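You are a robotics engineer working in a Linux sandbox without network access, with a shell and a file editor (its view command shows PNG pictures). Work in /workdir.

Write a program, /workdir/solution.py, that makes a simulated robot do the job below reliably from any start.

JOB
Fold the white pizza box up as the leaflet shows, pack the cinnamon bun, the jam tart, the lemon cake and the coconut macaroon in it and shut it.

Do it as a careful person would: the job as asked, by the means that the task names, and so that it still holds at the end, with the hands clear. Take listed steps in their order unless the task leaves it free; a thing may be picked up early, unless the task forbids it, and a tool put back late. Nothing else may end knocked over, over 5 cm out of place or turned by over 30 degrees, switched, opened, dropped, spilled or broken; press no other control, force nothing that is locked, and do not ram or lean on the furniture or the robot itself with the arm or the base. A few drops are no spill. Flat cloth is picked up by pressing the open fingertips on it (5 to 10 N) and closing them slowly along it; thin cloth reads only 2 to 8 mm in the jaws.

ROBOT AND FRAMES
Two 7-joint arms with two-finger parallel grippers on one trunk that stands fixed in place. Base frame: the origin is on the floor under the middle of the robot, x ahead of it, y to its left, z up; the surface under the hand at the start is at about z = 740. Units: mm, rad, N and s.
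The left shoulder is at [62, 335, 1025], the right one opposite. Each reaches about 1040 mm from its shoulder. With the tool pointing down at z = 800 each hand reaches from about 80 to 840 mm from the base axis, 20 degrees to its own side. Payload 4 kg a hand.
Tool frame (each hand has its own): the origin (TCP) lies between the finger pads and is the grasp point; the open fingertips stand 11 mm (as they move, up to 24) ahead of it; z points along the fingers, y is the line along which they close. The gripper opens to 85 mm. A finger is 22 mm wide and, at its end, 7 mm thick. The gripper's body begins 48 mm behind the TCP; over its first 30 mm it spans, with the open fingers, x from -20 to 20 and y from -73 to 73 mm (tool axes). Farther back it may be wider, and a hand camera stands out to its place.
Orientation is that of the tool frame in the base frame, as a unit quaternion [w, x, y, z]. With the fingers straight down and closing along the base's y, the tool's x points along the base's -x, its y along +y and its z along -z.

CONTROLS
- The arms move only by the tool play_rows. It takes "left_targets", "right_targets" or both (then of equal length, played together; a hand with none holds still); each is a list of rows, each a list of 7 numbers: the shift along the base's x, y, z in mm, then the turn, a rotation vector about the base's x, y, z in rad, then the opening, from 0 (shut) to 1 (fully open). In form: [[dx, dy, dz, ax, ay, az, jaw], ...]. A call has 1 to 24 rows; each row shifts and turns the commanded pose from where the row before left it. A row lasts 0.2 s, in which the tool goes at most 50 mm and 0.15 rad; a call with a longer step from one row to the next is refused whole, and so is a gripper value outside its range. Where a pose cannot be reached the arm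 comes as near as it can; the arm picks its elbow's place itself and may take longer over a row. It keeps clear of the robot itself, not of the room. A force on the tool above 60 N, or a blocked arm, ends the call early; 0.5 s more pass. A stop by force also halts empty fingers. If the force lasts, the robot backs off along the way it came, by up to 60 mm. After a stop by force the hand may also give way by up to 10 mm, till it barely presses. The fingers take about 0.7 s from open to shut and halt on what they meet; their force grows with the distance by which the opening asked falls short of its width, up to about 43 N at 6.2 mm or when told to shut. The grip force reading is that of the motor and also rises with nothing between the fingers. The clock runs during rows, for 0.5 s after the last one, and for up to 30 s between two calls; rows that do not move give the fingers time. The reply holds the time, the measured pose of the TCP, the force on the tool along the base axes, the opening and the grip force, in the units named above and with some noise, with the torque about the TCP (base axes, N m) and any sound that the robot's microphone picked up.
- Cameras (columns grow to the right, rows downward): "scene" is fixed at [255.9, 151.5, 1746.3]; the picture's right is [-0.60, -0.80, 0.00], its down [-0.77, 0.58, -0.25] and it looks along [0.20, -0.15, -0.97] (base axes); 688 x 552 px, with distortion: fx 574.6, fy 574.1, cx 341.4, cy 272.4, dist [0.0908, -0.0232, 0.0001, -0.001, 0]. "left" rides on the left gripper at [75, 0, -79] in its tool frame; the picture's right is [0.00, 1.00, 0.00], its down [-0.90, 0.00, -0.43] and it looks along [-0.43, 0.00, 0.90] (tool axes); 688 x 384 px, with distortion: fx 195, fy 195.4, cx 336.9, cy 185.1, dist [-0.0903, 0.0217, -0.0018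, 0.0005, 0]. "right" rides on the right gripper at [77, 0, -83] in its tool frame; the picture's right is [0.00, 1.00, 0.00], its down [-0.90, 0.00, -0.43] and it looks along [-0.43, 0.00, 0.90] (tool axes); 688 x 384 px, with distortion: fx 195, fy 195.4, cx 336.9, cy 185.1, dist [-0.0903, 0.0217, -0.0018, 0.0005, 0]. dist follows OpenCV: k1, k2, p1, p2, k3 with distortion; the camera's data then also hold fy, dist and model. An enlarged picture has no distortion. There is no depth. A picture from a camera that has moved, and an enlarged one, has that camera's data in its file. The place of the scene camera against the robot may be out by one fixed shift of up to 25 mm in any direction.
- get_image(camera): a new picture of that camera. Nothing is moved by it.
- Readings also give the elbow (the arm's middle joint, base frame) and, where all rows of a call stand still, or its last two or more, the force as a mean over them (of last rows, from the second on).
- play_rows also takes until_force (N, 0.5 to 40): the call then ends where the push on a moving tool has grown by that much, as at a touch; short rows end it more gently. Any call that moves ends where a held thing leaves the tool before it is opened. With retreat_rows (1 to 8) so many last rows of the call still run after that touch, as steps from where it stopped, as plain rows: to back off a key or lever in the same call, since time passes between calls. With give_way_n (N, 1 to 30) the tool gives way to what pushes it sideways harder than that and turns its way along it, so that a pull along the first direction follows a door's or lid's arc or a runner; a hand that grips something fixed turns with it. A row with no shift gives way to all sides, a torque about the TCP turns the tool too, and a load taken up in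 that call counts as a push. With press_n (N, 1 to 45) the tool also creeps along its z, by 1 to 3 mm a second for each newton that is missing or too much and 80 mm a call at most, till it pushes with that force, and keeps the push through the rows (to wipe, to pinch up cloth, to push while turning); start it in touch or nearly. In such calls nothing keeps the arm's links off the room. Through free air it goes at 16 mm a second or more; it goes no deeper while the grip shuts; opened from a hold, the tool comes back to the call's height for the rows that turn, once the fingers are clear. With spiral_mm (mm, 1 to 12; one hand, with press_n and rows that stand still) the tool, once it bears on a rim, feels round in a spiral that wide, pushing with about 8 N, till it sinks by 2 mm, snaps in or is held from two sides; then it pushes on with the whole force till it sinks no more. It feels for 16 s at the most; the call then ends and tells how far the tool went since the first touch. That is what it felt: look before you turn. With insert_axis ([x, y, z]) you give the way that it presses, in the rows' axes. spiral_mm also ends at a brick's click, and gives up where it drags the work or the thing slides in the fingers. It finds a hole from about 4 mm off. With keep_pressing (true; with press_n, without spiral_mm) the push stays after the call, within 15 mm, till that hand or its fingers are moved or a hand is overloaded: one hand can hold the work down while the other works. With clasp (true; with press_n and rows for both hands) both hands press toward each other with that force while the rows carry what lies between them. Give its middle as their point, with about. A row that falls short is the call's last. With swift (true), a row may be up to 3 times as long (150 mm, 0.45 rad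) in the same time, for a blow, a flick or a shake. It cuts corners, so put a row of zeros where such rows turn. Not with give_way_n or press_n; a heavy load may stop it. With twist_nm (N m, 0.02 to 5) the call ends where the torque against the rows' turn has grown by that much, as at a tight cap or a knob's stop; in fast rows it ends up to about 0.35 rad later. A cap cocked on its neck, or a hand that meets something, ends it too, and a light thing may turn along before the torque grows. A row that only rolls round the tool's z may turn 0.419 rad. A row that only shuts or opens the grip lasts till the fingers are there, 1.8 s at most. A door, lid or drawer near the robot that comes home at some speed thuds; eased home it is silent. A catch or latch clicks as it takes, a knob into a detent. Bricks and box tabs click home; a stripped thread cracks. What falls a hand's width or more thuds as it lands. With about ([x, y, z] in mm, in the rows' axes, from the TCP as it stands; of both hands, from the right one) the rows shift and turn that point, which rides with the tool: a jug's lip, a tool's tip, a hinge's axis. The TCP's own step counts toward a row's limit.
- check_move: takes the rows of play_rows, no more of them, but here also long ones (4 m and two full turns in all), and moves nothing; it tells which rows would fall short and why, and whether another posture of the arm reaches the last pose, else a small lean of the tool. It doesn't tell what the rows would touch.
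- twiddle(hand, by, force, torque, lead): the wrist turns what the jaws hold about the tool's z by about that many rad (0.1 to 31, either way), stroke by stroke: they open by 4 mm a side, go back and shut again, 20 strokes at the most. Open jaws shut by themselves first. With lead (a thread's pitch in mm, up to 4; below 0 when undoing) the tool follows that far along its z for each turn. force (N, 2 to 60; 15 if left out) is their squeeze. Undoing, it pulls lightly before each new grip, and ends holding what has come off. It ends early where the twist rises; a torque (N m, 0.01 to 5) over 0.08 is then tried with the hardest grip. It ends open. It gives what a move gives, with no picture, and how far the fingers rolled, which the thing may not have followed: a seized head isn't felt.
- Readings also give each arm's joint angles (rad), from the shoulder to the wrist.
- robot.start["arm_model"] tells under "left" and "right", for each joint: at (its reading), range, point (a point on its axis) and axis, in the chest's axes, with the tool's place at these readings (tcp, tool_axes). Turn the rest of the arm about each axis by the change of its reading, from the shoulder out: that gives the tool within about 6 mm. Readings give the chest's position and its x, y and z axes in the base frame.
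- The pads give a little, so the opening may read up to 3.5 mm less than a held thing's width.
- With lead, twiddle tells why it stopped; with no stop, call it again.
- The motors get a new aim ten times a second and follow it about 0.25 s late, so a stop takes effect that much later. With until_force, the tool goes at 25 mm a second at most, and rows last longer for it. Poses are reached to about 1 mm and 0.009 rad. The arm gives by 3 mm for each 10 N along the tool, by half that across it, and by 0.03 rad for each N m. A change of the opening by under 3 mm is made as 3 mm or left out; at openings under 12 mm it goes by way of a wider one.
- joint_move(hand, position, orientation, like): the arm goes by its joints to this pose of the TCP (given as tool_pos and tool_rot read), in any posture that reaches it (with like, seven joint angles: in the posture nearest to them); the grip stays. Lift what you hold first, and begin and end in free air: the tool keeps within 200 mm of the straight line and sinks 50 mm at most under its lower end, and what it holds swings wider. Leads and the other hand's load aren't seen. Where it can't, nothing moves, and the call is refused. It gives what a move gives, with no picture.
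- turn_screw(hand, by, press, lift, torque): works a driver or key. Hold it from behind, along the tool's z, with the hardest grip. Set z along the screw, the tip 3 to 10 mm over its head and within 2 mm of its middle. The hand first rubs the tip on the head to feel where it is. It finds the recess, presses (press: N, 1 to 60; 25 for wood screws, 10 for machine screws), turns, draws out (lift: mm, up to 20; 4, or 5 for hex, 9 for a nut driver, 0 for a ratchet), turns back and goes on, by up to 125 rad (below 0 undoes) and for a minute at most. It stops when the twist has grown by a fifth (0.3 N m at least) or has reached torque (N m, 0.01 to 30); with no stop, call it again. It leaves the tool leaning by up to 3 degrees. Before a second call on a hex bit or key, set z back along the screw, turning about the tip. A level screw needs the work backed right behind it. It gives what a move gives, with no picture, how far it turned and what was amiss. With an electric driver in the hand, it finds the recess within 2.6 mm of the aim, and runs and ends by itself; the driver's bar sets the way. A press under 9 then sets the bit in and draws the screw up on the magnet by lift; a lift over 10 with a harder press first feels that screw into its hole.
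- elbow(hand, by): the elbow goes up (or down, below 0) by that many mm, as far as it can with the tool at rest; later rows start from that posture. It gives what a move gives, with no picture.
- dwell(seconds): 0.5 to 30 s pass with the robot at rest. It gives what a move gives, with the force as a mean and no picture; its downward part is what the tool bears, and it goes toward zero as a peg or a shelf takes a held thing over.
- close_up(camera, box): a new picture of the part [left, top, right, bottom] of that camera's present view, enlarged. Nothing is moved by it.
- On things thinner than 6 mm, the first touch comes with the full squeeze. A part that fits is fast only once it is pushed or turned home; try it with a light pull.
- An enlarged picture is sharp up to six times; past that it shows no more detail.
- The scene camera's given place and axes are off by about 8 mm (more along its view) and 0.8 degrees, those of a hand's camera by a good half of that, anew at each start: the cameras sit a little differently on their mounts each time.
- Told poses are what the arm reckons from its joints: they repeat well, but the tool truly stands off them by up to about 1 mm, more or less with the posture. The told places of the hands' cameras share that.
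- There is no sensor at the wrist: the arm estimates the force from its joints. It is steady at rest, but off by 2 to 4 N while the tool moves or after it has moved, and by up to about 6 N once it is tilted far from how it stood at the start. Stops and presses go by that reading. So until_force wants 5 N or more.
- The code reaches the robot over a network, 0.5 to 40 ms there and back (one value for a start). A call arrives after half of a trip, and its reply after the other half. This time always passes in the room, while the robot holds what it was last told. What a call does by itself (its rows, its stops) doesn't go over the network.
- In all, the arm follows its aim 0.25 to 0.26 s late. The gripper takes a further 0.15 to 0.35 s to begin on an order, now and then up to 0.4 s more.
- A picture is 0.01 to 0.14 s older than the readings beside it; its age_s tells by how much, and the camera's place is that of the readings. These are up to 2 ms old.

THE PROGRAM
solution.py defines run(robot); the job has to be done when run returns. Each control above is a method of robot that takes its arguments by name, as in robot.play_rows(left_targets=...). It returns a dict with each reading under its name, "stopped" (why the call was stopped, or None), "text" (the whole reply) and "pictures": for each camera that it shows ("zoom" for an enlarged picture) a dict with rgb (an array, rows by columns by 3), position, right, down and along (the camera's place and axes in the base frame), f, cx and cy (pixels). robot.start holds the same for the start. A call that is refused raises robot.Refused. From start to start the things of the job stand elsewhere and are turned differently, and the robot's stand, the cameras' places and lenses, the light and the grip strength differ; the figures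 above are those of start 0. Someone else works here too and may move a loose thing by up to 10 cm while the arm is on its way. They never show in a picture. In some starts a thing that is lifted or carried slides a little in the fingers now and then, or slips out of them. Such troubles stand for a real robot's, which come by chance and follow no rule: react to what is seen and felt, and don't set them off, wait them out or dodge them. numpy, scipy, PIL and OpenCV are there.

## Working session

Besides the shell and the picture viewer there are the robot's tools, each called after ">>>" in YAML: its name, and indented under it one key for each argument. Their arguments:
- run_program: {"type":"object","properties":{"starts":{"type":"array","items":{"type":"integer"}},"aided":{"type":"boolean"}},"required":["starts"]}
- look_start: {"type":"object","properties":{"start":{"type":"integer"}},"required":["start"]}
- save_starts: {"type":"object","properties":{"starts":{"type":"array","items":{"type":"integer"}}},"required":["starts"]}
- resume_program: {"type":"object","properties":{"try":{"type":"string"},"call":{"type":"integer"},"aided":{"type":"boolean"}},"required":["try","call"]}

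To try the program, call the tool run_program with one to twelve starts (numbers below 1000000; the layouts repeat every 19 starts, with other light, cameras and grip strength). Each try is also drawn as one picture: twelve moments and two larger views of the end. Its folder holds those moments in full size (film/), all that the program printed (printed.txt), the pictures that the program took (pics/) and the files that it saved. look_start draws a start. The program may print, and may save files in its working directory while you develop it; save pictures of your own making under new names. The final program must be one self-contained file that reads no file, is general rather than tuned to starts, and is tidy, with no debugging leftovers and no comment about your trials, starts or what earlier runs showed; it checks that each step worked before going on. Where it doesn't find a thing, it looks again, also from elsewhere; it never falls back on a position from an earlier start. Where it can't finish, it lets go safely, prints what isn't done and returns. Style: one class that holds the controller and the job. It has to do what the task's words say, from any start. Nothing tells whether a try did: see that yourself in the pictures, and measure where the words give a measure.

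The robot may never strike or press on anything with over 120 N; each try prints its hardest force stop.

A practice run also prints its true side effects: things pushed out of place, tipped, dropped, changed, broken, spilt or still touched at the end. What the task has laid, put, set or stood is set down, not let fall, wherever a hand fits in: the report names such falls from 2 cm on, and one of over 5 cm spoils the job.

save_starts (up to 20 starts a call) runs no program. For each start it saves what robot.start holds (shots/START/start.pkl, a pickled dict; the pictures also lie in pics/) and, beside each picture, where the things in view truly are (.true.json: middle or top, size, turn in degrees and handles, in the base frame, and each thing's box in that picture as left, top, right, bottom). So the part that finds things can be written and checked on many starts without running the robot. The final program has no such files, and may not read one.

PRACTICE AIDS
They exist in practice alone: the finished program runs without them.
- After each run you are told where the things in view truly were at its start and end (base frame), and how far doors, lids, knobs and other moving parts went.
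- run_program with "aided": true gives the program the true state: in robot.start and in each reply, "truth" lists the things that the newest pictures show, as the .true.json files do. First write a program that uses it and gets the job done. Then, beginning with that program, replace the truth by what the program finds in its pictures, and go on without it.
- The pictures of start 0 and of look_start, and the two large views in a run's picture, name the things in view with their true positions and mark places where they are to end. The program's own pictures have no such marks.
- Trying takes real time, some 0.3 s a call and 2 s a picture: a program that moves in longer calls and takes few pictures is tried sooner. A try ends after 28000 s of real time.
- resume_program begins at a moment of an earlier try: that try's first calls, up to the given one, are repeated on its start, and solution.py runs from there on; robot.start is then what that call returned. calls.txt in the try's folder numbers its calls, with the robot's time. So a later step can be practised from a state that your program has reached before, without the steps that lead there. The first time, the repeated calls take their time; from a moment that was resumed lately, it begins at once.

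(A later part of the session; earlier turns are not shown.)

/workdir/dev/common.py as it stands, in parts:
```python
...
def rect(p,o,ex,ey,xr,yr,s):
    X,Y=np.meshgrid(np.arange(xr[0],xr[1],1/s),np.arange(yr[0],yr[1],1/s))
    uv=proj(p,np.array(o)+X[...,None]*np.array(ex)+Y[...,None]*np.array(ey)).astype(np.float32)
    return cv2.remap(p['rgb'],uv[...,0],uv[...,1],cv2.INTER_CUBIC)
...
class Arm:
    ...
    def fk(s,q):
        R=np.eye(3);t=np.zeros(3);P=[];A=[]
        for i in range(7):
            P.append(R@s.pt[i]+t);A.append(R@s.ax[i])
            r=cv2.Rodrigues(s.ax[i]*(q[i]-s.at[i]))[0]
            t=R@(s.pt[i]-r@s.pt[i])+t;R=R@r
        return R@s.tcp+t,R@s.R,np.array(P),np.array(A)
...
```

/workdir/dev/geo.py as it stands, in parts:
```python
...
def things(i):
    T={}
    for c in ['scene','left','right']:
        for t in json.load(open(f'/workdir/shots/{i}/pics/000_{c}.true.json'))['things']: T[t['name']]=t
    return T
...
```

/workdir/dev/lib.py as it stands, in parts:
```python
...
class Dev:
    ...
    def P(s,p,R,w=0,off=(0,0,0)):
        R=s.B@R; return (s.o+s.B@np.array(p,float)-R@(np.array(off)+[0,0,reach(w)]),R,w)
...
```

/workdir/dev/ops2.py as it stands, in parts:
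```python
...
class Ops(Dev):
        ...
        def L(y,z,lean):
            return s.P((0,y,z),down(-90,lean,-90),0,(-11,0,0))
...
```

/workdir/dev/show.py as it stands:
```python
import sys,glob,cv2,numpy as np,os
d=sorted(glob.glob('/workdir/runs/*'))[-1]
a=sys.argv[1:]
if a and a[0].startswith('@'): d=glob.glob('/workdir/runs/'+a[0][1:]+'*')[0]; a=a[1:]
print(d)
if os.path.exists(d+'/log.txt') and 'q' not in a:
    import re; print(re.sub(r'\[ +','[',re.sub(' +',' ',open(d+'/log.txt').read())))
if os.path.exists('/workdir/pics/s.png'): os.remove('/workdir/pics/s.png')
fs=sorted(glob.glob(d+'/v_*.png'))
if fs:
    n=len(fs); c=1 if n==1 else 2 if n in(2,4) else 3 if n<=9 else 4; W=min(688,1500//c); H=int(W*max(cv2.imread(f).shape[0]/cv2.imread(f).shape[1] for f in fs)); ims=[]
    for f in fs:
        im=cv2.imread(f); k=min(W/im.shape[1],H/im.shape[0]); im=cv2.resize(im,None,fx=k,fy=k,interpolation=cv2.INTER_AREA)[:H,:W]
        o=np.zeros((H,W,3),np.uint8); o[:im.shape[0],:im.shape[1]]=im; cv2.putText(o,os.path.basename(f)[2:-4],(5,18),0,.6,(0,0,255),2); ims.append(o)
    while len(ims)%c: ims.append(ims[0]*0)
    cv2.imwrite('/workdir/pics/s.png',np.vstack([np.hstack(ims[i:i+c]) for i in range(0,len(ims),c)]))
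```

>>> resume_program:
  try: "031_start12"
  call: 195
  aided: true

```text
start 12: the program ran to its end; ended at 465 s after 37 calls; force stops 0; side effects: cake box lid is still touched; picture: runs/032_start12/film.png
truly, at the start (base frame, mm): white pizza box middle [518.0, -2.0, 741.0], turned -166.0 degrees; cinnamon bun middle [597.0, 335.0, 759.0], turned -111.0 degrees; white pizza box inside top [518.0, -4.0, 743.0], turned -166.0 degrees; jam tart middle [567.0, 257.0, 759.0], turned -31.0 degrees; lemon cake middle [675.0, 305.0, 760.0], turned 49.0 degrees; coconut macaroon middle [645.0, 227.0, 761.0], turned 129.0 degrees; small cake board middle [621.0, 281.0, 744.0], turned 69.0 degrees; white pizza box right side middle [420.0, -28.0, 741.0], turned to -0.0 degrees (shut 90.0, open 0.0); white pizza box right back ear middle [446.0, -130.0, 741.0], turned to 0.0 degrees (shut 90.0, open 0.0); white pizza box right front ear middle [393.0, 77.0, 741.0], turned to -0.0 degrees (shut 90.0, open 0.0); white pizza box back wall middle [544.0, -105.0, 741.0], turned to -0.0 degrees (shut 90.0, open 0.0); white pizza box front wall middle [491.0, 100.0, 741.0], turned to -0.0 degrees (shut 90.0, open 0.0); white pizza box right lid wing middle [482.0, -229.0, 741.0], turned to 0.0 degrees (shut 90.0, open 0.0); white pizza box wall top middle [484.0, 127.0, 741.0], turned to -0.0 degrees (shut 90.0, open 0.0); white pizza box inner wall middle [478.0, 154.0, 741.0], turned to 0.0 degrees (shut 90.0, open 0.0); white pizza box left front ear middle [589.0, 127.0, 741.0], turned to -0.0 degrees (shut 90.0, open 0.0)
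truly, at the end (base frame, mm): white pizza box middle [511.0, 13.0, 741.0], turned 177.0 degrees; cinnamon bun middle [597.0, 335.0, 759.0], turned -111.0 degrees; white pizza box inside top [511.0, 12.0, 743.0], turned 177.0 degrees; jam tart middle [569.0, 257.0, 759.0], turned -31.0 degrees; lemon cake middle [675.0, 304.0, 760.0], turned 48.0 degrees; coconut macaroon middle [645.0, 226.0, 761.0], turned 129.0 degrees; white pizza box lid flap middle [501.0, -193.0, 911.0], turned to 64.7 degrees (shut 90.0, open 0.0); white pizza box lid middle [503.0, -152.0, 834.0], turned to 6.8 degrees (shut 90.0, open 0.0); small cake board middle [621.0, 281.0, 744.0], turned 69.0 degrees; white pizza box right lid wing middle [434.0, -136.0, 849.0], turned to 97.1 degrees (shut 90.0, open 0.0); white pizza box left lid wing middle [573.0, -144.0, 849.0], turned to 96.9 degrees (shut 90.0, open 0.0); white pizza box left front ear middle [563.0, 89.0, 766.0], turned to 89.6 degrees (shut 90.0, open 0.0); white pizza box back wall middle [506.0, -86.0, 759.0], turned to 43.6 degrees (shut 90.0, open 0.0); white pizza box wall top middle [515.0, 92.0, 790.0], turned to 93.1 degrees (shut 90.0, open 0.0); white pizza box front wall middle [515.0, 95.0, 766.0], turned to 89.4 degrees (shut 90.0, open 0.0); white pizza box inner wall middle [515.0, 88.0, 766.0], turned to 86.1 degrees (shut 90.0, open 0.0)
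truly, parts that move: white pizza box right side turns from 90 (shut) to 0 (open) degrees: -0 at the start, -0 to 90 on the way, 89.9 at the end; white pizza box right back ear turns from 90 (shut) to 0 (open) degrees: 0 at the start, 0 to 158.2 on the way, 93.7 at the end; white pizza box right front ear turns from 90 (shut) to 0 (open) degrees: -0 at the start, -0 to -0 on the way, -0 at the end; white pizza box back wall turns from 90 (shut) to 0 (open) degrees: -0 at the start, -0.1 to 90.5 on the way, 43.6 at the end; white pizza box front wall turns from 90 (shut) to 0 (open) degrees: -0 at the start, -0 to 89.4 on the way, 89.4 at the end; white pizza box right lid wing turns from 90 (shut) to 0 (open) degrees: 0 at the start, 0 to 97.2 on the way, 97.1 at the end; white pizza box wall top turns from 90 (shut) to 0 (open) degrees: -0 at the start, -0 to 93.2 on the way, 93.1 at the end; white pizza box inner wall turns from 90 (shut) to 0 (open) degrees: 0 at the start, 0 to 86.1 on the way, 86.1 at the end
```

```bash
cd /workdir && python3 dev/show.py
```

```text
/workdir/runs/032_start12
cinnamon bun {'name': 'cinnamon bun', 'centre': [597.0, 335.0, 759.0], 'size': [51.0, 51.0, 21.0], 'yaw': -111.0, 'tilt': 0, 'foot_top_z': [749.0, 770.0]}
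56 55.9 0.0 [-0.8, 1.4, -2.2]
52 52.0 0.1 [-0.6, 2.1, -1.7]
49 49.2 0.5 [-0.4, 2.7, -2.0]
up 49.2 0.7 [-0.3, 1.2, -1.4] {'name': 'cinnamon bun', 'centre': [597.0, 335.0, 770.0], 'size': [51.0, 51.0, 21.0], 'yaw': -111.0, 'tilt': 0, 'foot_top_z': [760.0, 781.0]}
dw 49.2 0.5 [-0.3, 1.2, -1.4] {'name': 'cinnamon bun', 'centre': [597.0, 335.0, 770.0], 'size': [51.0, 51.0, 21.0], 'yaw': -111.0, 'tilt': 0, 'foot_top_z': [759.0, 780.0]}
after {'name': 'cinnamon bun', 'centre': [597.0, 335.0, 759.0], 'size': [51.0, 51.0, 21.0], 'yaw': -111.0, 'tilt': 0, 'foot_top_z': [749.0, 770.0]}
jam tart {'name': 'jam tart', 'centre': [567.0, 257.0, 759.0], 'size': [50.0, 50.0, 20.0], 'yaw': -31.0, 'tilt': 0, 'foot_top_z': [749.0, 768.0]}
56 56.4 0.0 [0.5, -0.1, -2.8]
51 51.3 0.0 [0.6, 0.2, -3.0]
 ! play_rows ['stopped in row 5 (left hand): the held thing left the tool; the commanded pose is now the measured one']
47 56.4 0.3 [0.6, 0.2, -3.0]
up 47.1 1.0 [-0.8, 0.3, -1.9] {'name': 'jam tart', 'centre': [568.0, 257.0, 768.0], 'size': [50.0, 50.0, 20.0], 'yaw': -31.0, 'tilt': 0, 'foot_top_z': [759.0, 778.0]}
dw 47.1 0.7 [-1.0, 0.4, -2.0] {'name': 'jam tart', 'centre': [569.0, 256.0, 768.0], 'size': [50.0, 50.0, 20.0], 'yaw': -31.0, 'tilt': 0, 'foot_top_z': [758.0, 778.0]}
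after {'name': 'jam tart', 'centre': [569.0, 257.0, 759.0], 'size': [50.0, 50.0, 20.0], 'yaw': -31.0, 'tilt': 0, 'foot_top_z': [749.0, 768.0]}
lemon cake {'name': 'lemon cake', 'centre': [675.0, 305.0, 760.0], 'size': [48.0, 48.0, 22.0], 'yaw': 49.0, 'tilt': 0, 'foot_top_z': [749.0, 771.0]}
54 54.1 0.0 [-0.6, 2.2, -0.4]
50 49.9 0.1 [-0.1, 1.9, -0.9]
47 47.1 0.1 [0.0, 1.9, -0.9]
up 47.1 0.0 [0.1, 1.0, -1.6] {'name': 'lemon cake', 'centre': [675.0, 304.0, 760.0], 'size': [48.0, 48.0, 22.0], 'yaw': 48.0, 'tilt': 0, 'foot_top_z': [749.0, 771.0]}
dw 47.1 0.0 [0.4, 1.0, -1.6] {'name': 'lemon cake', 'centre': [675.0, 304.0, 760.0], 'size': [48.0, 48.0, 22.0], 'yaw': 48.0, 'tilt': 0, 'foot_top_z': [749.0, 771.0]}
after {'name': 'lemon cake', 'centre': [675.0, 304.0, 760.0], 'size': [48.0, 48.0, 22.0], 'yaw': 48.0, 'tilt': 0, 'foot_top_z': [749.0, 771.0]}
coconut macaroon {'name': 'coconut macaroon', 'centre': [645.0, 227.0, 761.0], 'size': [47.0, 47.0, 25.0], 'yaw': 129.0, 'tilt': 0, 'foot_top_z': [749.0, 774.0]}
53 53.1 0.0 [-1.5, 1.2, 0.0]
49 49.2 0.0 [-1.6, 1.2, -0.1]
46 46.5 0.3 [-1.3, 1.4, -1.3]
43 43.2 1.3 [-1.3, 1.4, -1.1]
up 43.2 1.7 [0.2, 1.1, -1.6] {'name': 'coconut macaroon', 'centre': [645.0, 226.0, 772.0], 'size': [47.0, 47.0, 25.0], 'yaw': 129.0, 'tilt': 0, 'foot_top_z': [759.0, 784.0]}
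dw 43.2 1.9 [0.2, 1.1, -1.5] {'name': 'coconut macaroon', 'centre': [645.0, 226.0, 772.0], 'size': [47.0, 47.0, 25.0], 'yaw': 129.0, 'tilt': 0, 'foot_top_z': [759.0, 784.0]}
after {'name': 'coconut macaroon', 'centre': [645.0, 226.0, 761.0], 'size': [47.0, 47.0, 25.0], 'yaw': 129.0, 'tilt': 0, 'foot_top_z': [749.0, 774.0]}
```

View /workdir/pics/s.png

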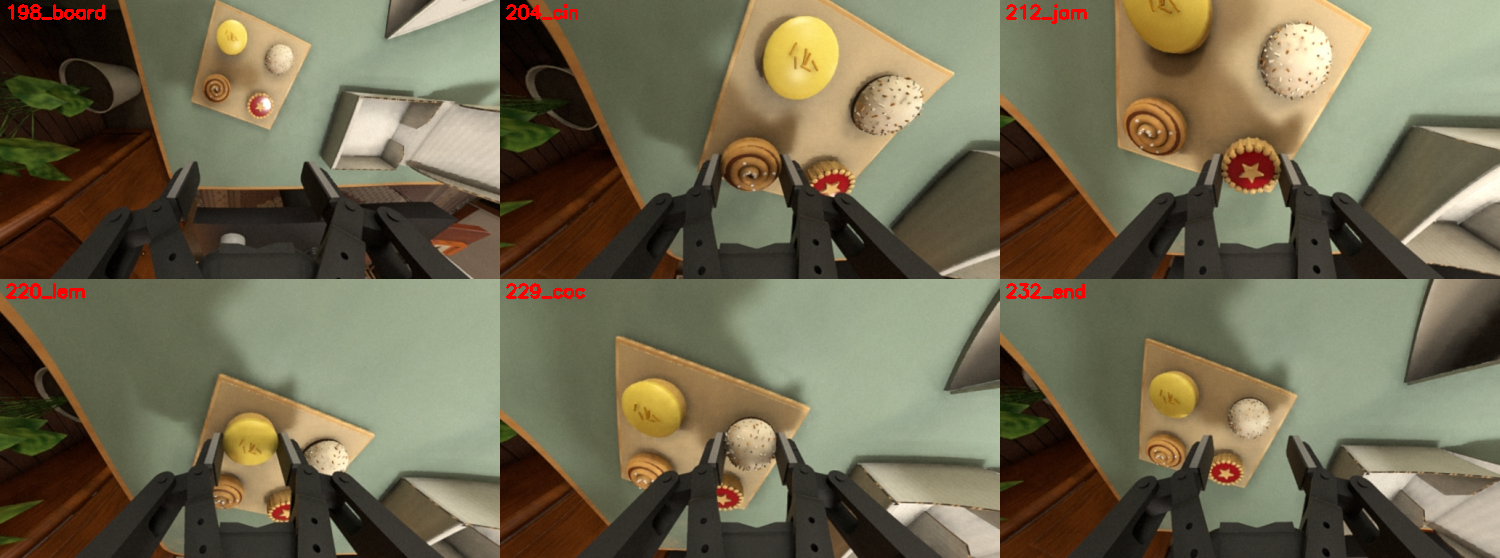

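```bash
cd /workdir && ls pics | head -50; ls runs/002_start12 runs/002_start12/pics runs/003_start7/pics | head -60
```

```text
b.png
g.png
l.png
m0.png
m12.png
m16.png
m4.png
m8.png
rect.png
s.png
runs/002_start12:
calls.txt
film
film.png
pics
printed.txt
solution.py
z.pkl

runs/002_start12/pics:
000_left.json
000_left.png
000_right.json
000_right.png
000_scene.json
000_scene.png
001_zoom.json
001_zoom.png
002_zoom.json
002_zoom.png
003_zoom.json
003_zoom.png
004_zoom.json
004_zoom.png
005_zoom.json
005_zoom.png
006_zoom.json
006_zoom.png
007_zoom.json
007_zoom.png

runs/003_start7/pics:
000_left.json
000_left.png
000_right.json
000_right.png
000_scene.json
000_scene.png
001_zoom.json
001_zoom.png
002_zoom.json
002_zoom.png
003_zoom.json
003_zoom.png
```

```bash
cd /workdir && python3 -c "
import cv2,numpy as np,sys
sys.path.insert(0,'dev')
from common import *
from geo import things
ims=[]
for i in range(19):
    p=pickle.load(open(f'shots/{i}/start.pkl','rb'))['pictures']['scene']
    p={k:(np.array(v) if isinstance(v,list) else v) for k,v in p.items()}
    im=rect(p,(0,0,740),(0,-1,0),(-1,0,0),(-550,750),(-1000,-100),.29)[:,:,::-1].copy()
    for x in (200,400,600,800): cv2.line(im,(0,int((1000-x)*.29)),(8,int((1000-x)*.29)),(0,255,255),1)
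    cv2.line(im,(int(550*.29),0),(int(550*.29),400),(0,255,255),1)
    cv2.putText(im,str(i),(10,20),0,.7,(0,255,255),2); ims.append(im)
ims.append(ims[0]*0)
cv2.imwrite('pics/a.png',np.vstack([np.hstack(ims[i:i+5]) for i in range(0,20,5)]))
"
```

```text
(no output)
```

View /workdir/pics/a.png

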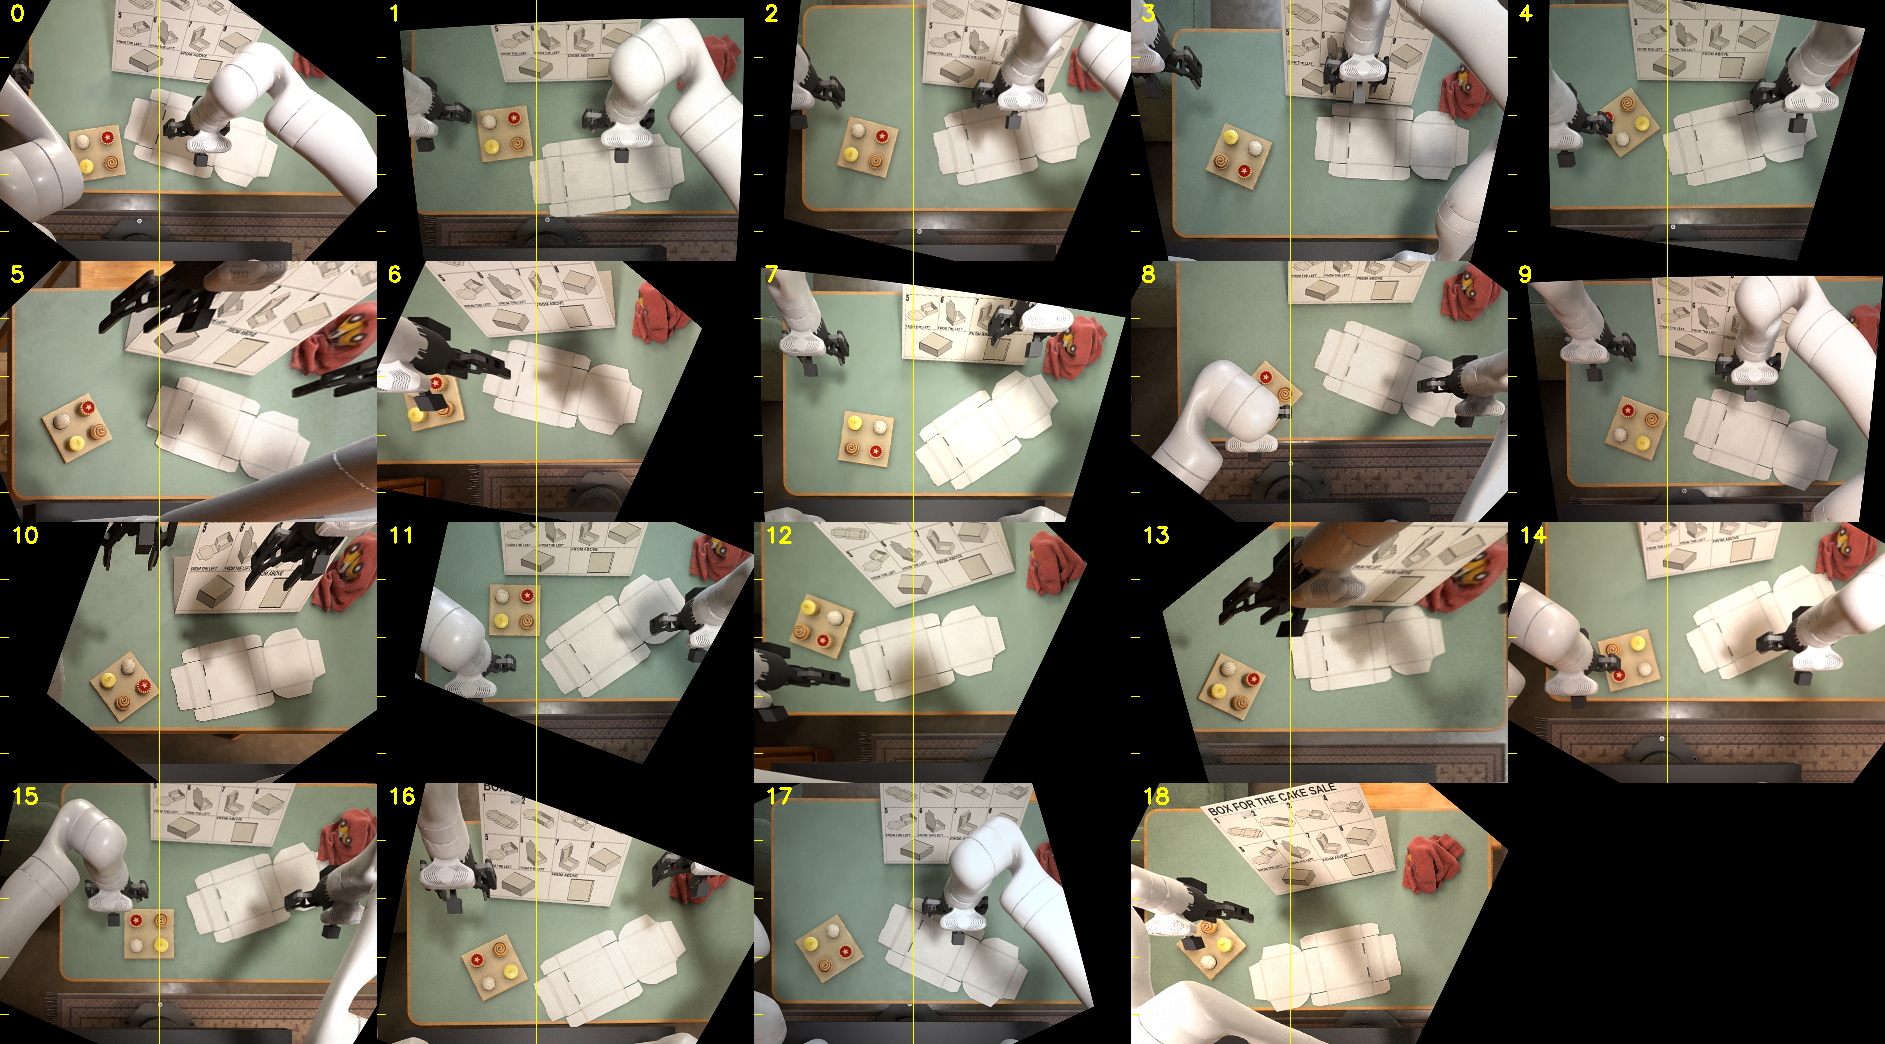

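View /workdir/pics/l.png

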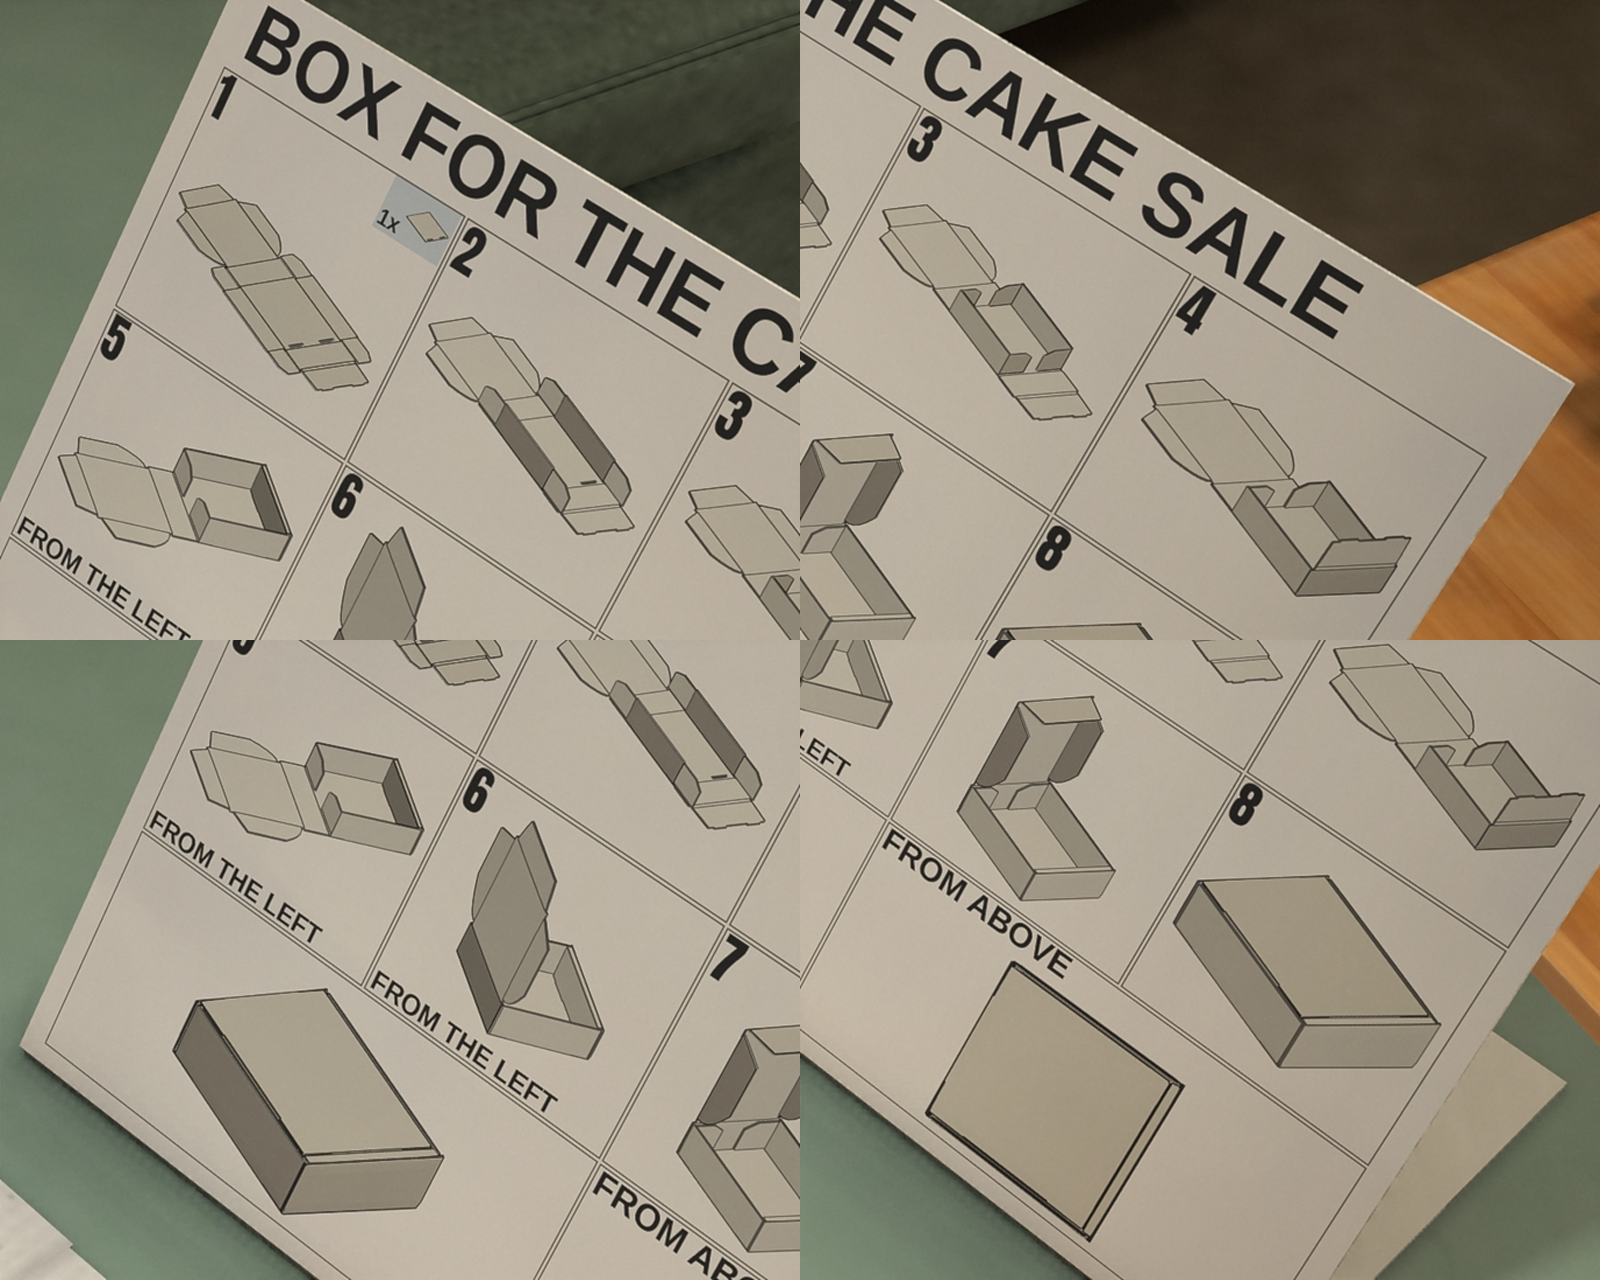

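```bash
cd /workdir && python3 -c "
import sys
sys.path.insert(0,'dev')
from common import *
from geo import things
for i in range(19):
    s=pickle.load(open(f'shots/{i}/start.pkl','rb'))
    T=things(i); L=T.get('pizza box leaflet',{})
    print(i,np.round(s['left_tool_pos']),np.round(s['right_tool_pos']),s['chest position'],np.round(s['chest axes'][0],3),L.get('centre'),L.get('yaw'),T['small cake board']['centre'][:2],T['white pizza box']['foot_top_z'])
for h in('left','right'):
    a=Arm(s['arm_model'][h]); p,R,P,A=a.fk(s[h+'_joint angles']); print(P,A,p,R.T@(P[5]-p),np.linalg.norm(P[3]-P[1]),np.linalg.norm(P[5]-P[3]))
print({k:(v if k!='rgb' else v.shape) for k,v in s['pictures']['left'].items()}); print(s.keys())
"; cat dev/fitc.py | head -5; cat runs/024_start12/log.txt | cut -c1-200; cat runs/021_start12/log.txt runs/020_start12/log.txt runs/019_start12/log.txt| cut -c1-200
```

```text
from common import *
from scipy.optimize import nnls
D,am=pickle.load(open(sorted(glob.glob('/workdir/runs/*/D.pkl'))[-1],'rb'))
A=[];b=[]
for h,aim,m,F,T,q in D:
105 cage  l[-43.9 -78.6  12.5] F[ 2.2  0.6 -1.9] w9.7 box [-1 -1  1] 0 0 RS88 LS88 LFE90 RBE84 LBE80 FW90 WT59 IW120
107 above  l[-45.4 -79.2  13.1] F[-1.1 -2.7 -1.6] w9.2 r[ 45.  -84.5  68.4] F[-0.3  1.  -0.4] box [-3 -1  2] 0 0 WT60 IW120
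108 push 4.1  l[-45.6 -79.3  12.4] F[-2.6 -3.6 -1.6] w9.2 r[ 45.3 -82.5  58.2] F[ 0.2  1.3 19.8] box [-3 -1  2] 0 0 WT61 IW118
   ! play_rows ['heard: click, click']
109 push 5.0  l[-45.5 -79.3  12.3] F[-2.7 -4.4 -1.6] w9.7 r[ 45.3 -81.5  55.6] F[-0.4  2.3 27. ] box [-3 -1  2] 0 0 FW90 WT82 IW98
110 push 4.7  l[-45.5 -79.3  12.3] F[-3.  -4.5 -1.6] w9.7 r[ 45.3 -80.9  54.5] F[ 0.4  3.2 36.1] box [-3 -1  2] 0 0 RS89 LS89 WT86 IW94
111 push 4.9  l[-45.5 -79.3  12.3] F[-3.  -4.6 -1.6] w9.7 r[ 45.3 -80.1  53. ] F[-0.2  4.3 44.5] box [-3 -1  2] 0 0 WT95 IW86
112 dwell  box [-3 -1  2] 0 0 
113 shut  l[-45.5 -79.5  12.4] F[-2.2 -4.  -1.6] w9.7 box [-3 -1  2] 0 0 
116 open  l[-44.8 -79.6  13.3] F[-0.4 -2.4 -1.4] w16.3 box [-3 -1  2] 0 0 RFE90
117 off  box [ 1 -4  2] -1 0 
118 open  l[-25.2 -60.2 103.5] F[-1.3  0.9 -1. ] w60.5 box [ 1 -4  2] -1 0 
86 over  l[ -0.8 -47.3  64.4] F[  2.6 -14.1  13.6] box [-1  0  1] 0 0 RS76 LS76 RFE96 LFE96 RBE84 LBE80 FW92 WT8 IW70
87 down  l[ -1.4 -44.7  56.9] F[  4.  -12.1  36.3] box [-1  0  1] 0 0 RS78 LS78 IW82
90 rel  l[  -0.  -140.3  100.6] F[ 1.1 -1.4  0.9] box [-1  0  1] 0 0 RS80 LS81 RFE80 LFE80 FW52 WT2 IW53
92 wall  l[  0.1 -58.4  79.6] F[-2.5 -1.3 -1.9] w85.1 box [-1  0  1] 0 0 RS78 LS78 RFE89 LFE89 FW89
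94 hook  l[ -0.  -69.4  63.9] F[-2.1  0.9 -1.7] w46.0 box [-1  0  1] 0 0 
95 roll  l[ -0.3 -63.   48.5] F[-2.2 -2.8  0.2] w43.2 box [-1  0  1] 0 0 RFE90 LFE90 FW90 WT5 IW83
96 roll  l[ -0.3 -65.   46.1] F[ 3.9 -4.3 20.9] w34.7 box [-1  0  1] 0 0 RS80 LS80 IW103
97 roll  l[ -0.6 -66.2  42.1] F[ 5.1 -3.2 25.5] w33.1 box [-1  0  1] 0 0 RS81 LS81 WT8 IW108
99 deep  l[ -0.8 -68.   33.5] F[ 7.9 -6.1 34.1] w29.7 box [-1  0  1] 0 0 RS84 LS84 WT20 IW111
100 w16 22.3  l[ -0.8 -70.1  29.6] F[ 6.  -3.4 26.7] w26.5 box [-1  0  1] 0 0 RS85 LS85 RFE90 LFE90 FW89 WT29 IW113
101 w12 21.8  l[ -0.7 -73.8  23.3] F[ 2.1  0.3 16.4] w18.9 box [-1  0  1] 0 0 RS86 LS86 WT43 IW117
102 w8 6.9  l[ -0.7 -77.7  18.3] F[ 0.4 -1.9  9.2] w10.3 box [-1  0  1] 0 0 RS88 LS88 FW90 WT56 IW121
104 open  l[  0.2 -78.1  13. ] F[0.2 1.3 0. ] w22.1 box [-1  0  1] 0 0 WT49 IW120
78 pinch  l[  -0.6 -138.1   21.3] F[-1.5 -1.2 -0.2] w2.8 box [ 0 -1  1] 0 0 RS79 LS81 RFE80 LFE78 RBE84 LBE80 WT6 IW83
79 arc  l[  -0.4 -128.7   50.6] F[ 1.2 -3.4 -4.9] w2.8 box [ 0 -1  1] 0 0 FW32 WT4 IW54
80 arc  l[  -0.5 -107.2   70. ] F[-0.2 -2.7 -4.6] w2.8 box [ 0 -1  1] 0 0 RS78 LS78 RFE82 LFE82 FW63 WT-0 IW28
81 arc  l[ -0.4 -77.7  75.9] F[ 2.1 -7.5 -1.9] w3.2 box [-1  0  1] 0 0 RS77 LS77 RFE108 LFE108 FW94 WT-2 IW-0
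84 rel  l[  0.1 -90.2 115.4] F[ 0.1 -1.1 -1.7] w70.4 box [-1  0  1] 0 0 LS76 RFE80 LFE77 FW52 WT1 IW23
86 c  l[  -0.2 -112.8   48. ] F[-0.3 -2.6  4.3] w45.3 box [-1  0  1] 0 0 RFE84 LFE84 FW71 WT7 IW65
87 up  l[ -0.5 -98.6  71.2] F[-0.3 -2.5 -0.6] w42.3 box [-1  0  1] 0 0 RFE89 LFE89 FW88 WT4 IW42
88 over  l[ -0.5 -68.7  57.5] F[ 0.1 -1.2  3.8] w45.3 box [-1  0  1] 0 0 LS77 WT7 IW75
90 down  l[ -1.8 -64.   27.9] F[-0.1 -4.5  8.1] w51.3 box [-1  0  1] 0 0 RS78 LS78 RFE94 LFE94 FW91 IW84
91 down  l[ -1.7 -63.7  16.3] F[ 0.2 -6.3 15.4] w56.4 box [-1  0  1] 0 0 WT9
93 w34 3.1  l[ -1.8 -64.2  15.7] F[-0.5 -0.9 10.1] w55.7 box [-1  0  1] 0 0 RFE93 LFE93 FW90 IW86
   ! play_rows ['stopped in row 3 (left hand): the held thing left the tool; the commanded pose is now the measured one']
94 w26 3.5  l[ -1.8 -65.6  16.1] F[ 0.6 -1.7  4. ] w53.6 box [-1  0  1] 0 0 RS79 LS79 RFE90 LFE90 FW88 IW90
   ! play_rows ['stopped in row 3 (left hand): the held thing left the tool; the commanded pose is now the measured one']
95 w18 3.4  l[ -1.6 -69.5  15.6] F[ 2.  -1.8  2.7] w52.9 box [-1 -3  1] 0 0 IW92
   ! play_rows ['stopped in row 3 (left hand): the held thing left the tool; the commanded pose is now the measured one']
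96 w13 3.1  l[ -0.8 -74.3  15.2] F[ 1.8 -0.7  2.9] w52.9 box [ 1 -8  1] 0 0 IW94
   ! play_rows ['stopped in row 3 (left hand): the held thing left the tool; the commanded pose is now the measured one']
97 w8 3.7  l[ -0.7 -75.6  14.3] F[ 1.  -0.7  1.9] w52.4 box [ 0 -9  1] 0 0 IW96
98 open  l[ -0.9 -75.7  13.4] F[0.7 2.4 4.6] w52.4 box [ 0 -9  2] 0 0 RS80 LS80 IW97
   ! play_rows ['stopped in row 3 (left hand): the held thing left the tool; the commanded pose is now the measured one']
99 rel  box [1 9 2] 0 0 RFE81 LFE81 FW55 WT2 IW55
63 push  l[   0.3 -189.3   -0.2] F[  0.4 -16.    4.4] r[ 0.6 20.1  5.8] F[ 0.8  7.8 33.1] box [0 0 1] 0 0 RS79 LS81 RFE80 LFE78 RBE84 LBE80
 | -0/0 r49.8 N16 T-4.5 | 1/0 r49.5 N14 T2.9 | 3/1 r49.3 N16 T2.7 | 9/1 r49.0 N15 T4.1 | 13/1 r49.2 N15 T3.3 | 17/-0 r48.9 N16 T3.9 | 25/-0 r49.1 N13 T6.5 | 33/-0 r49.0 N15 T5.8 | 41/-0 r49.0 N12 T4.6
74 rel  box [0 1 1] 0 0 RS79 LS81 RFE80 LFE78 RBE84 LBE80 IW26
75 a  l[   0.  -174.4   28. ] F[-1.5 -4.2 -1.6] box [0 0 1] 0 0 RS79 LS81 RFE80 LFE78 RBE84 LBE80 FW4 WT8 IW49
76 b  l[  -0.3 -141.3   17. ] F[-0.9 -5.9  3.7] box [0 0 1] 0 0 RS79 LS81 RFE80 LFE78 RBE84 LBE80 WT10 IW104
77 c  l[  -0.6 -114.3   32.9] F[-0.2 -0.5 -2.3] w41.6 box [0 0 1] 0 0 RS79 LS81 RFE80 LFE78 RBE84 LBE80 FW1 IW67
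78 up  l[  -0.  -101.    71.9] F[-0.1 -2.6 -2.6] w41.6 box [0 0 1] 0 0 RS79 LS81 RFE80 LFE78 RBE84 LBE80 FW1 IW67
79 over  l[ -0.  -70.8  54. ] F[-0.3 -0.5 -1. ] w41.6 box [ 0 -1  1] 0 0 RS79 LS81 RFE80 LFE78 RBE84 LBE80 FW1 IW67
81 down  l[ -0.3 -62.8  22.1] F[-0.7 -1.9 -1.5] w41.6 box [ 0 -1  1] 0 0 RS79 LS81 RFE80 LFE78 RBE84 LBE80 FW1 IW67
82 down  l[  0.4 -63.4   6.9] F[ 1.7  0.6 -0.8] w41.6 box [ 0 -1  1] 0 0 RS79 LS81 RFE80 LFE78 RBE84 LBE80 FW1 IW67
84 w34 0.0  l[ -0.5 -67.1   6.7] F[ 1.3  0.5 -1.5] w33.6 box [ 0 -1  1] 0 0 RS79 LS81 RFE80 LFE78 RBE84 LBE80 FW1 IW67
85 w26 0.0  l[ -0.3 -71.3   7.6] F[ 1.2 -0.8 -1.5] w25.5 box [ 0 -1  1] 0 0 RS79 LS81 RFE80 LFE78 RBE84 LBE80 FW1 IW67
86 w18 0.1  l[ -0.2 -75.1   7.1] F[-0.2 -0.3 -1.5] w17.7 box [ 0 -1  1] 0 0 RS79 LS81 RFE80 LFE78 RBE84 LBE80 FW1 IW67
87 w13 0.0  l[ -0.4 -77.3   7.5] F[-0.8  0.4 -1.1] w12.9 box [ 0 -1  1] 0 0 RS79 LS81 RFE80 LFE78 RBE84 LBE80 FW1 IW67
88 w8 0.1  l[  0.  -79.1   7.1] F[ 0.2 -0.1 -2.6] w7.6 box [ 0 -1  1] 0 0 RS79 LS81 RFE80 LFE78 RBE84 LBE80 FW1 IW67
89 open  l[  0.3 -79.2   8.2] F[ 0.1 -0.1 -2.4] w30.4 box [ 0 -1  1] 0 0 RS79 LS81 RFE80 LFE78 RBE84 LBE80 FW1 IW67
90 rel  box [ 0 -1  1] 0 0 RS79 LS81 RFE80 LFE78 RBE84 LBE80 FW1 IW67Traceback (most recent call last):
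  File "<string>", line 9, in <module>
    print(i,np.round(s['left_tool_pos']),np.round(s['right_tool_pos']),s['chest position'],np.round(s['chest axes'][0],3),L.get('centre'),L.get('yaw'),T['small cake board']['centre'][:2],T['white pizza box']['foot_top_z'])
                                                                                                                                                       ~^^^^^^^^^^^^^^^^^^^^
KeyError: 'small cake board'
```

```bash
cd /workdir && python3 -c "
import sys
sys.path.insert(0,'dev')
from common import *
from geo import things
for i in range(19):
    s=pickle.load(open(f'shots/{i}/start.pkl','rb'))
    T=things(i); L=T.get('pizza box leaflet',{})
    print(i,np.round(s['left_tool_pos']),np.round(s['right_tool_pos']),s['chest position'],L.get('centre'),L.get('yaw'),T['white pizza box']['foot_top_z'])
for h in('left','right'):
    a=Arm(s['arm_model'][h]); p,R,P,A=a.fk(s[h+'_joint angles']); print(np.c_[P,A],p,R.T@(P[5]-p),np.linalg.norm(P[3]-P[1]),np.linalg.norm(P[5]-P[3]))
print({k:(v if k!='rgb' else v.shape) for k,v in s['pictures']['left'].items()}); print(s.keys())
"
```

```text
0 [ 563.  409. 1019.] [458. -43. 984.] [0.0, -0.2, 1024.8] None None [740.0, 743.0]
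1 [518. 163. 990.] [ 488. -240. 1045.] [-0.1, -0.2, 1024.9] None None [740.0, 743.0]
2 [ 495.  224. 1063.] [ 506. -200. 1031.] [0.1, -0.1, 1024.9] [779.0, -236.0, 873.0] -96.0 [740.0, 743.0]
3 [ 493.  229. 1047.] [ 512. -183.  998.] [0.1, -0.0, 1025.0] [730.0, -207.0, 873.0] -94.0 [740.0, 743.0]
4 [ 421.  184. 1080.] [ 482. -251. 1075.] [0.1, -0.1, 1024.9] None None [740.0, 743.0]
5 [ 487.  492. 1044.] [376.  16. 997.] [0.3, -0.2, 1024.9] None None [740.0, 743.0]
6 [ 466.  432. 1024.] [ 533. -108. 1025.] [-0.3, -0.1, 1024.9] None None [740.0, 743.0]
7 [492. 229. 992.] [ 490. -235. 1072.] [-0.0, 0.0, 1024.8] [729.0, -183.0, 873.0] -93.0 [740.0, 743.0]
8 [ 452.   85. 1070.] [ 514. -358. 1009.] [0.1, 0.0, 1025.0] None None [740.0, 743.0]
9 [ 535.   97. 1025.] [ 491. -234. 1021.] [0.0, 0.1, 1024.7] [739.0, -200.0, 873.0] -97.0 [740.0, 743.0]
10 [ 511.  182. 1022.] [ 520. -158.  974.] [-0.1, -0.1, 1024.8] [764.0, -247.0, 873.0] -89.0 [740.0, 743.0]
11 [ 440.  132. 1057.] [ 539. -322. 1001.] [0.1, -0.0, 1024.8] None None [740.0, 743.0]
12 [571. 452. 983.] [ 373.  -51. 1071.] [0.0, 0.1, 1024.7] None None [740.0, 743.0]
13 [512. 362. 975.] [ 512. -185. 1012.] [-0.1, 0.1, 1024.7] None None [740.0, 743.0]
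14 [ 427.  172. 1064.] [ 473. -268. 1056.] [0.0, 0.0, 1024.8] None None [740.0, 743.0]
15 [ 536.   93. 1002.] [ 505. -372. 1040.] [0.1, -0.1, 1024.8] None None [740.0, 743.0]
16 [ 424.  177. 1073.] [ 499. -335.  983.] [-0.1, -0.1, 1024.8] None None [740.0, 743.0]
17 [561. 501. 990.] [ 453.  -77. 1031.] [0.0, -0.1, 1024.9] None None [740.0, 743.0]
18 [ 472.  414. 1029.] [ 454.  -74. 1076.] [0.1, -0.1, 1024.8] [757.0, -156.0, 873.0] -78.0 [740.0, 743.0]
[[  60.    330.    896.5     0.      0.     -1.  ]
 [  61.5   335.1  1024.9     0.29    0.96    0.  ]
 [ 126.37  322.33 1224.78    0.3    -0.09    0.95]
 [ 191.66  297.67 1423.35   -0.34    0.92    0.2 ]
 [ 377.82  372.64 1366.81    0.88    0.39   -0.27]
 [ 471.39  413.57 1338.69   -0.4     0.92    0.  ]
 [ 471.54  413.44 1171.29    0.      0.     -1.  ]] [ 471.59  413.52 1029.19] [   0.08    0.12 -309.5 ] 420.8425803298535 314.41189542051234
[[  60.   -330.    896.5     0.      0.      1.  ]
 [  61.9  -335.   1024.9    -0.36    0.93    0.  ]
 [ 141.2  -311.32 1218.44   -0.37   -0.14   -0.92]
 [ 214.2  -276.63 1412.78   -0.62    0.78    0.13]
 [ 371.63 -140.97 1394.83   -0.77   -0.63    0.09]
 [ 453.5   -74.45 1385.26   -0.63    0.78   -0.  ]
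 [ 453.44  -74.27 1217.76   -0.      0.      1.  ]] [ 453.57  -74.33 1075.76] [  -0.19   -0.14 -309.5 ] 420.7797725273774 314.47787027136457
{'position': array([ 395.3,  414. , 1113.4]), 'right': array([0., 1., 0.]), 'down': array([ 0.9 , -0.  ,  0.43]), 'along': array([ 0.43,  0.  , -0.9 ]), 'f': 195.0, 'cx': 336.9, 'cy': 185.1, 'fy': 195.4, 'dist': array([-0.09,  0.02, -0.  ,  0.  ,  0.  ]), 'model': 'radial', 'age_s': 0.022, 'rgb': (384, 688, 3)}
dict_keys(['stopped', 'text', 'time_s', 'left_tool_pos', 'left_tool_rot', 'left_force', 'left_ft_torque', 'left_opening', 'left_finger_force', 'left_joint angles', 'left_elbow', 'right_tool_pos', 'right_tool_rot', 'right_force', 'right_ft_torque', 'right_opening', 'right_finger_force', 'right_joint angles', 'right_elbow', 'chest position', 'chest axes', 'pictures', 'arm_model'])
```

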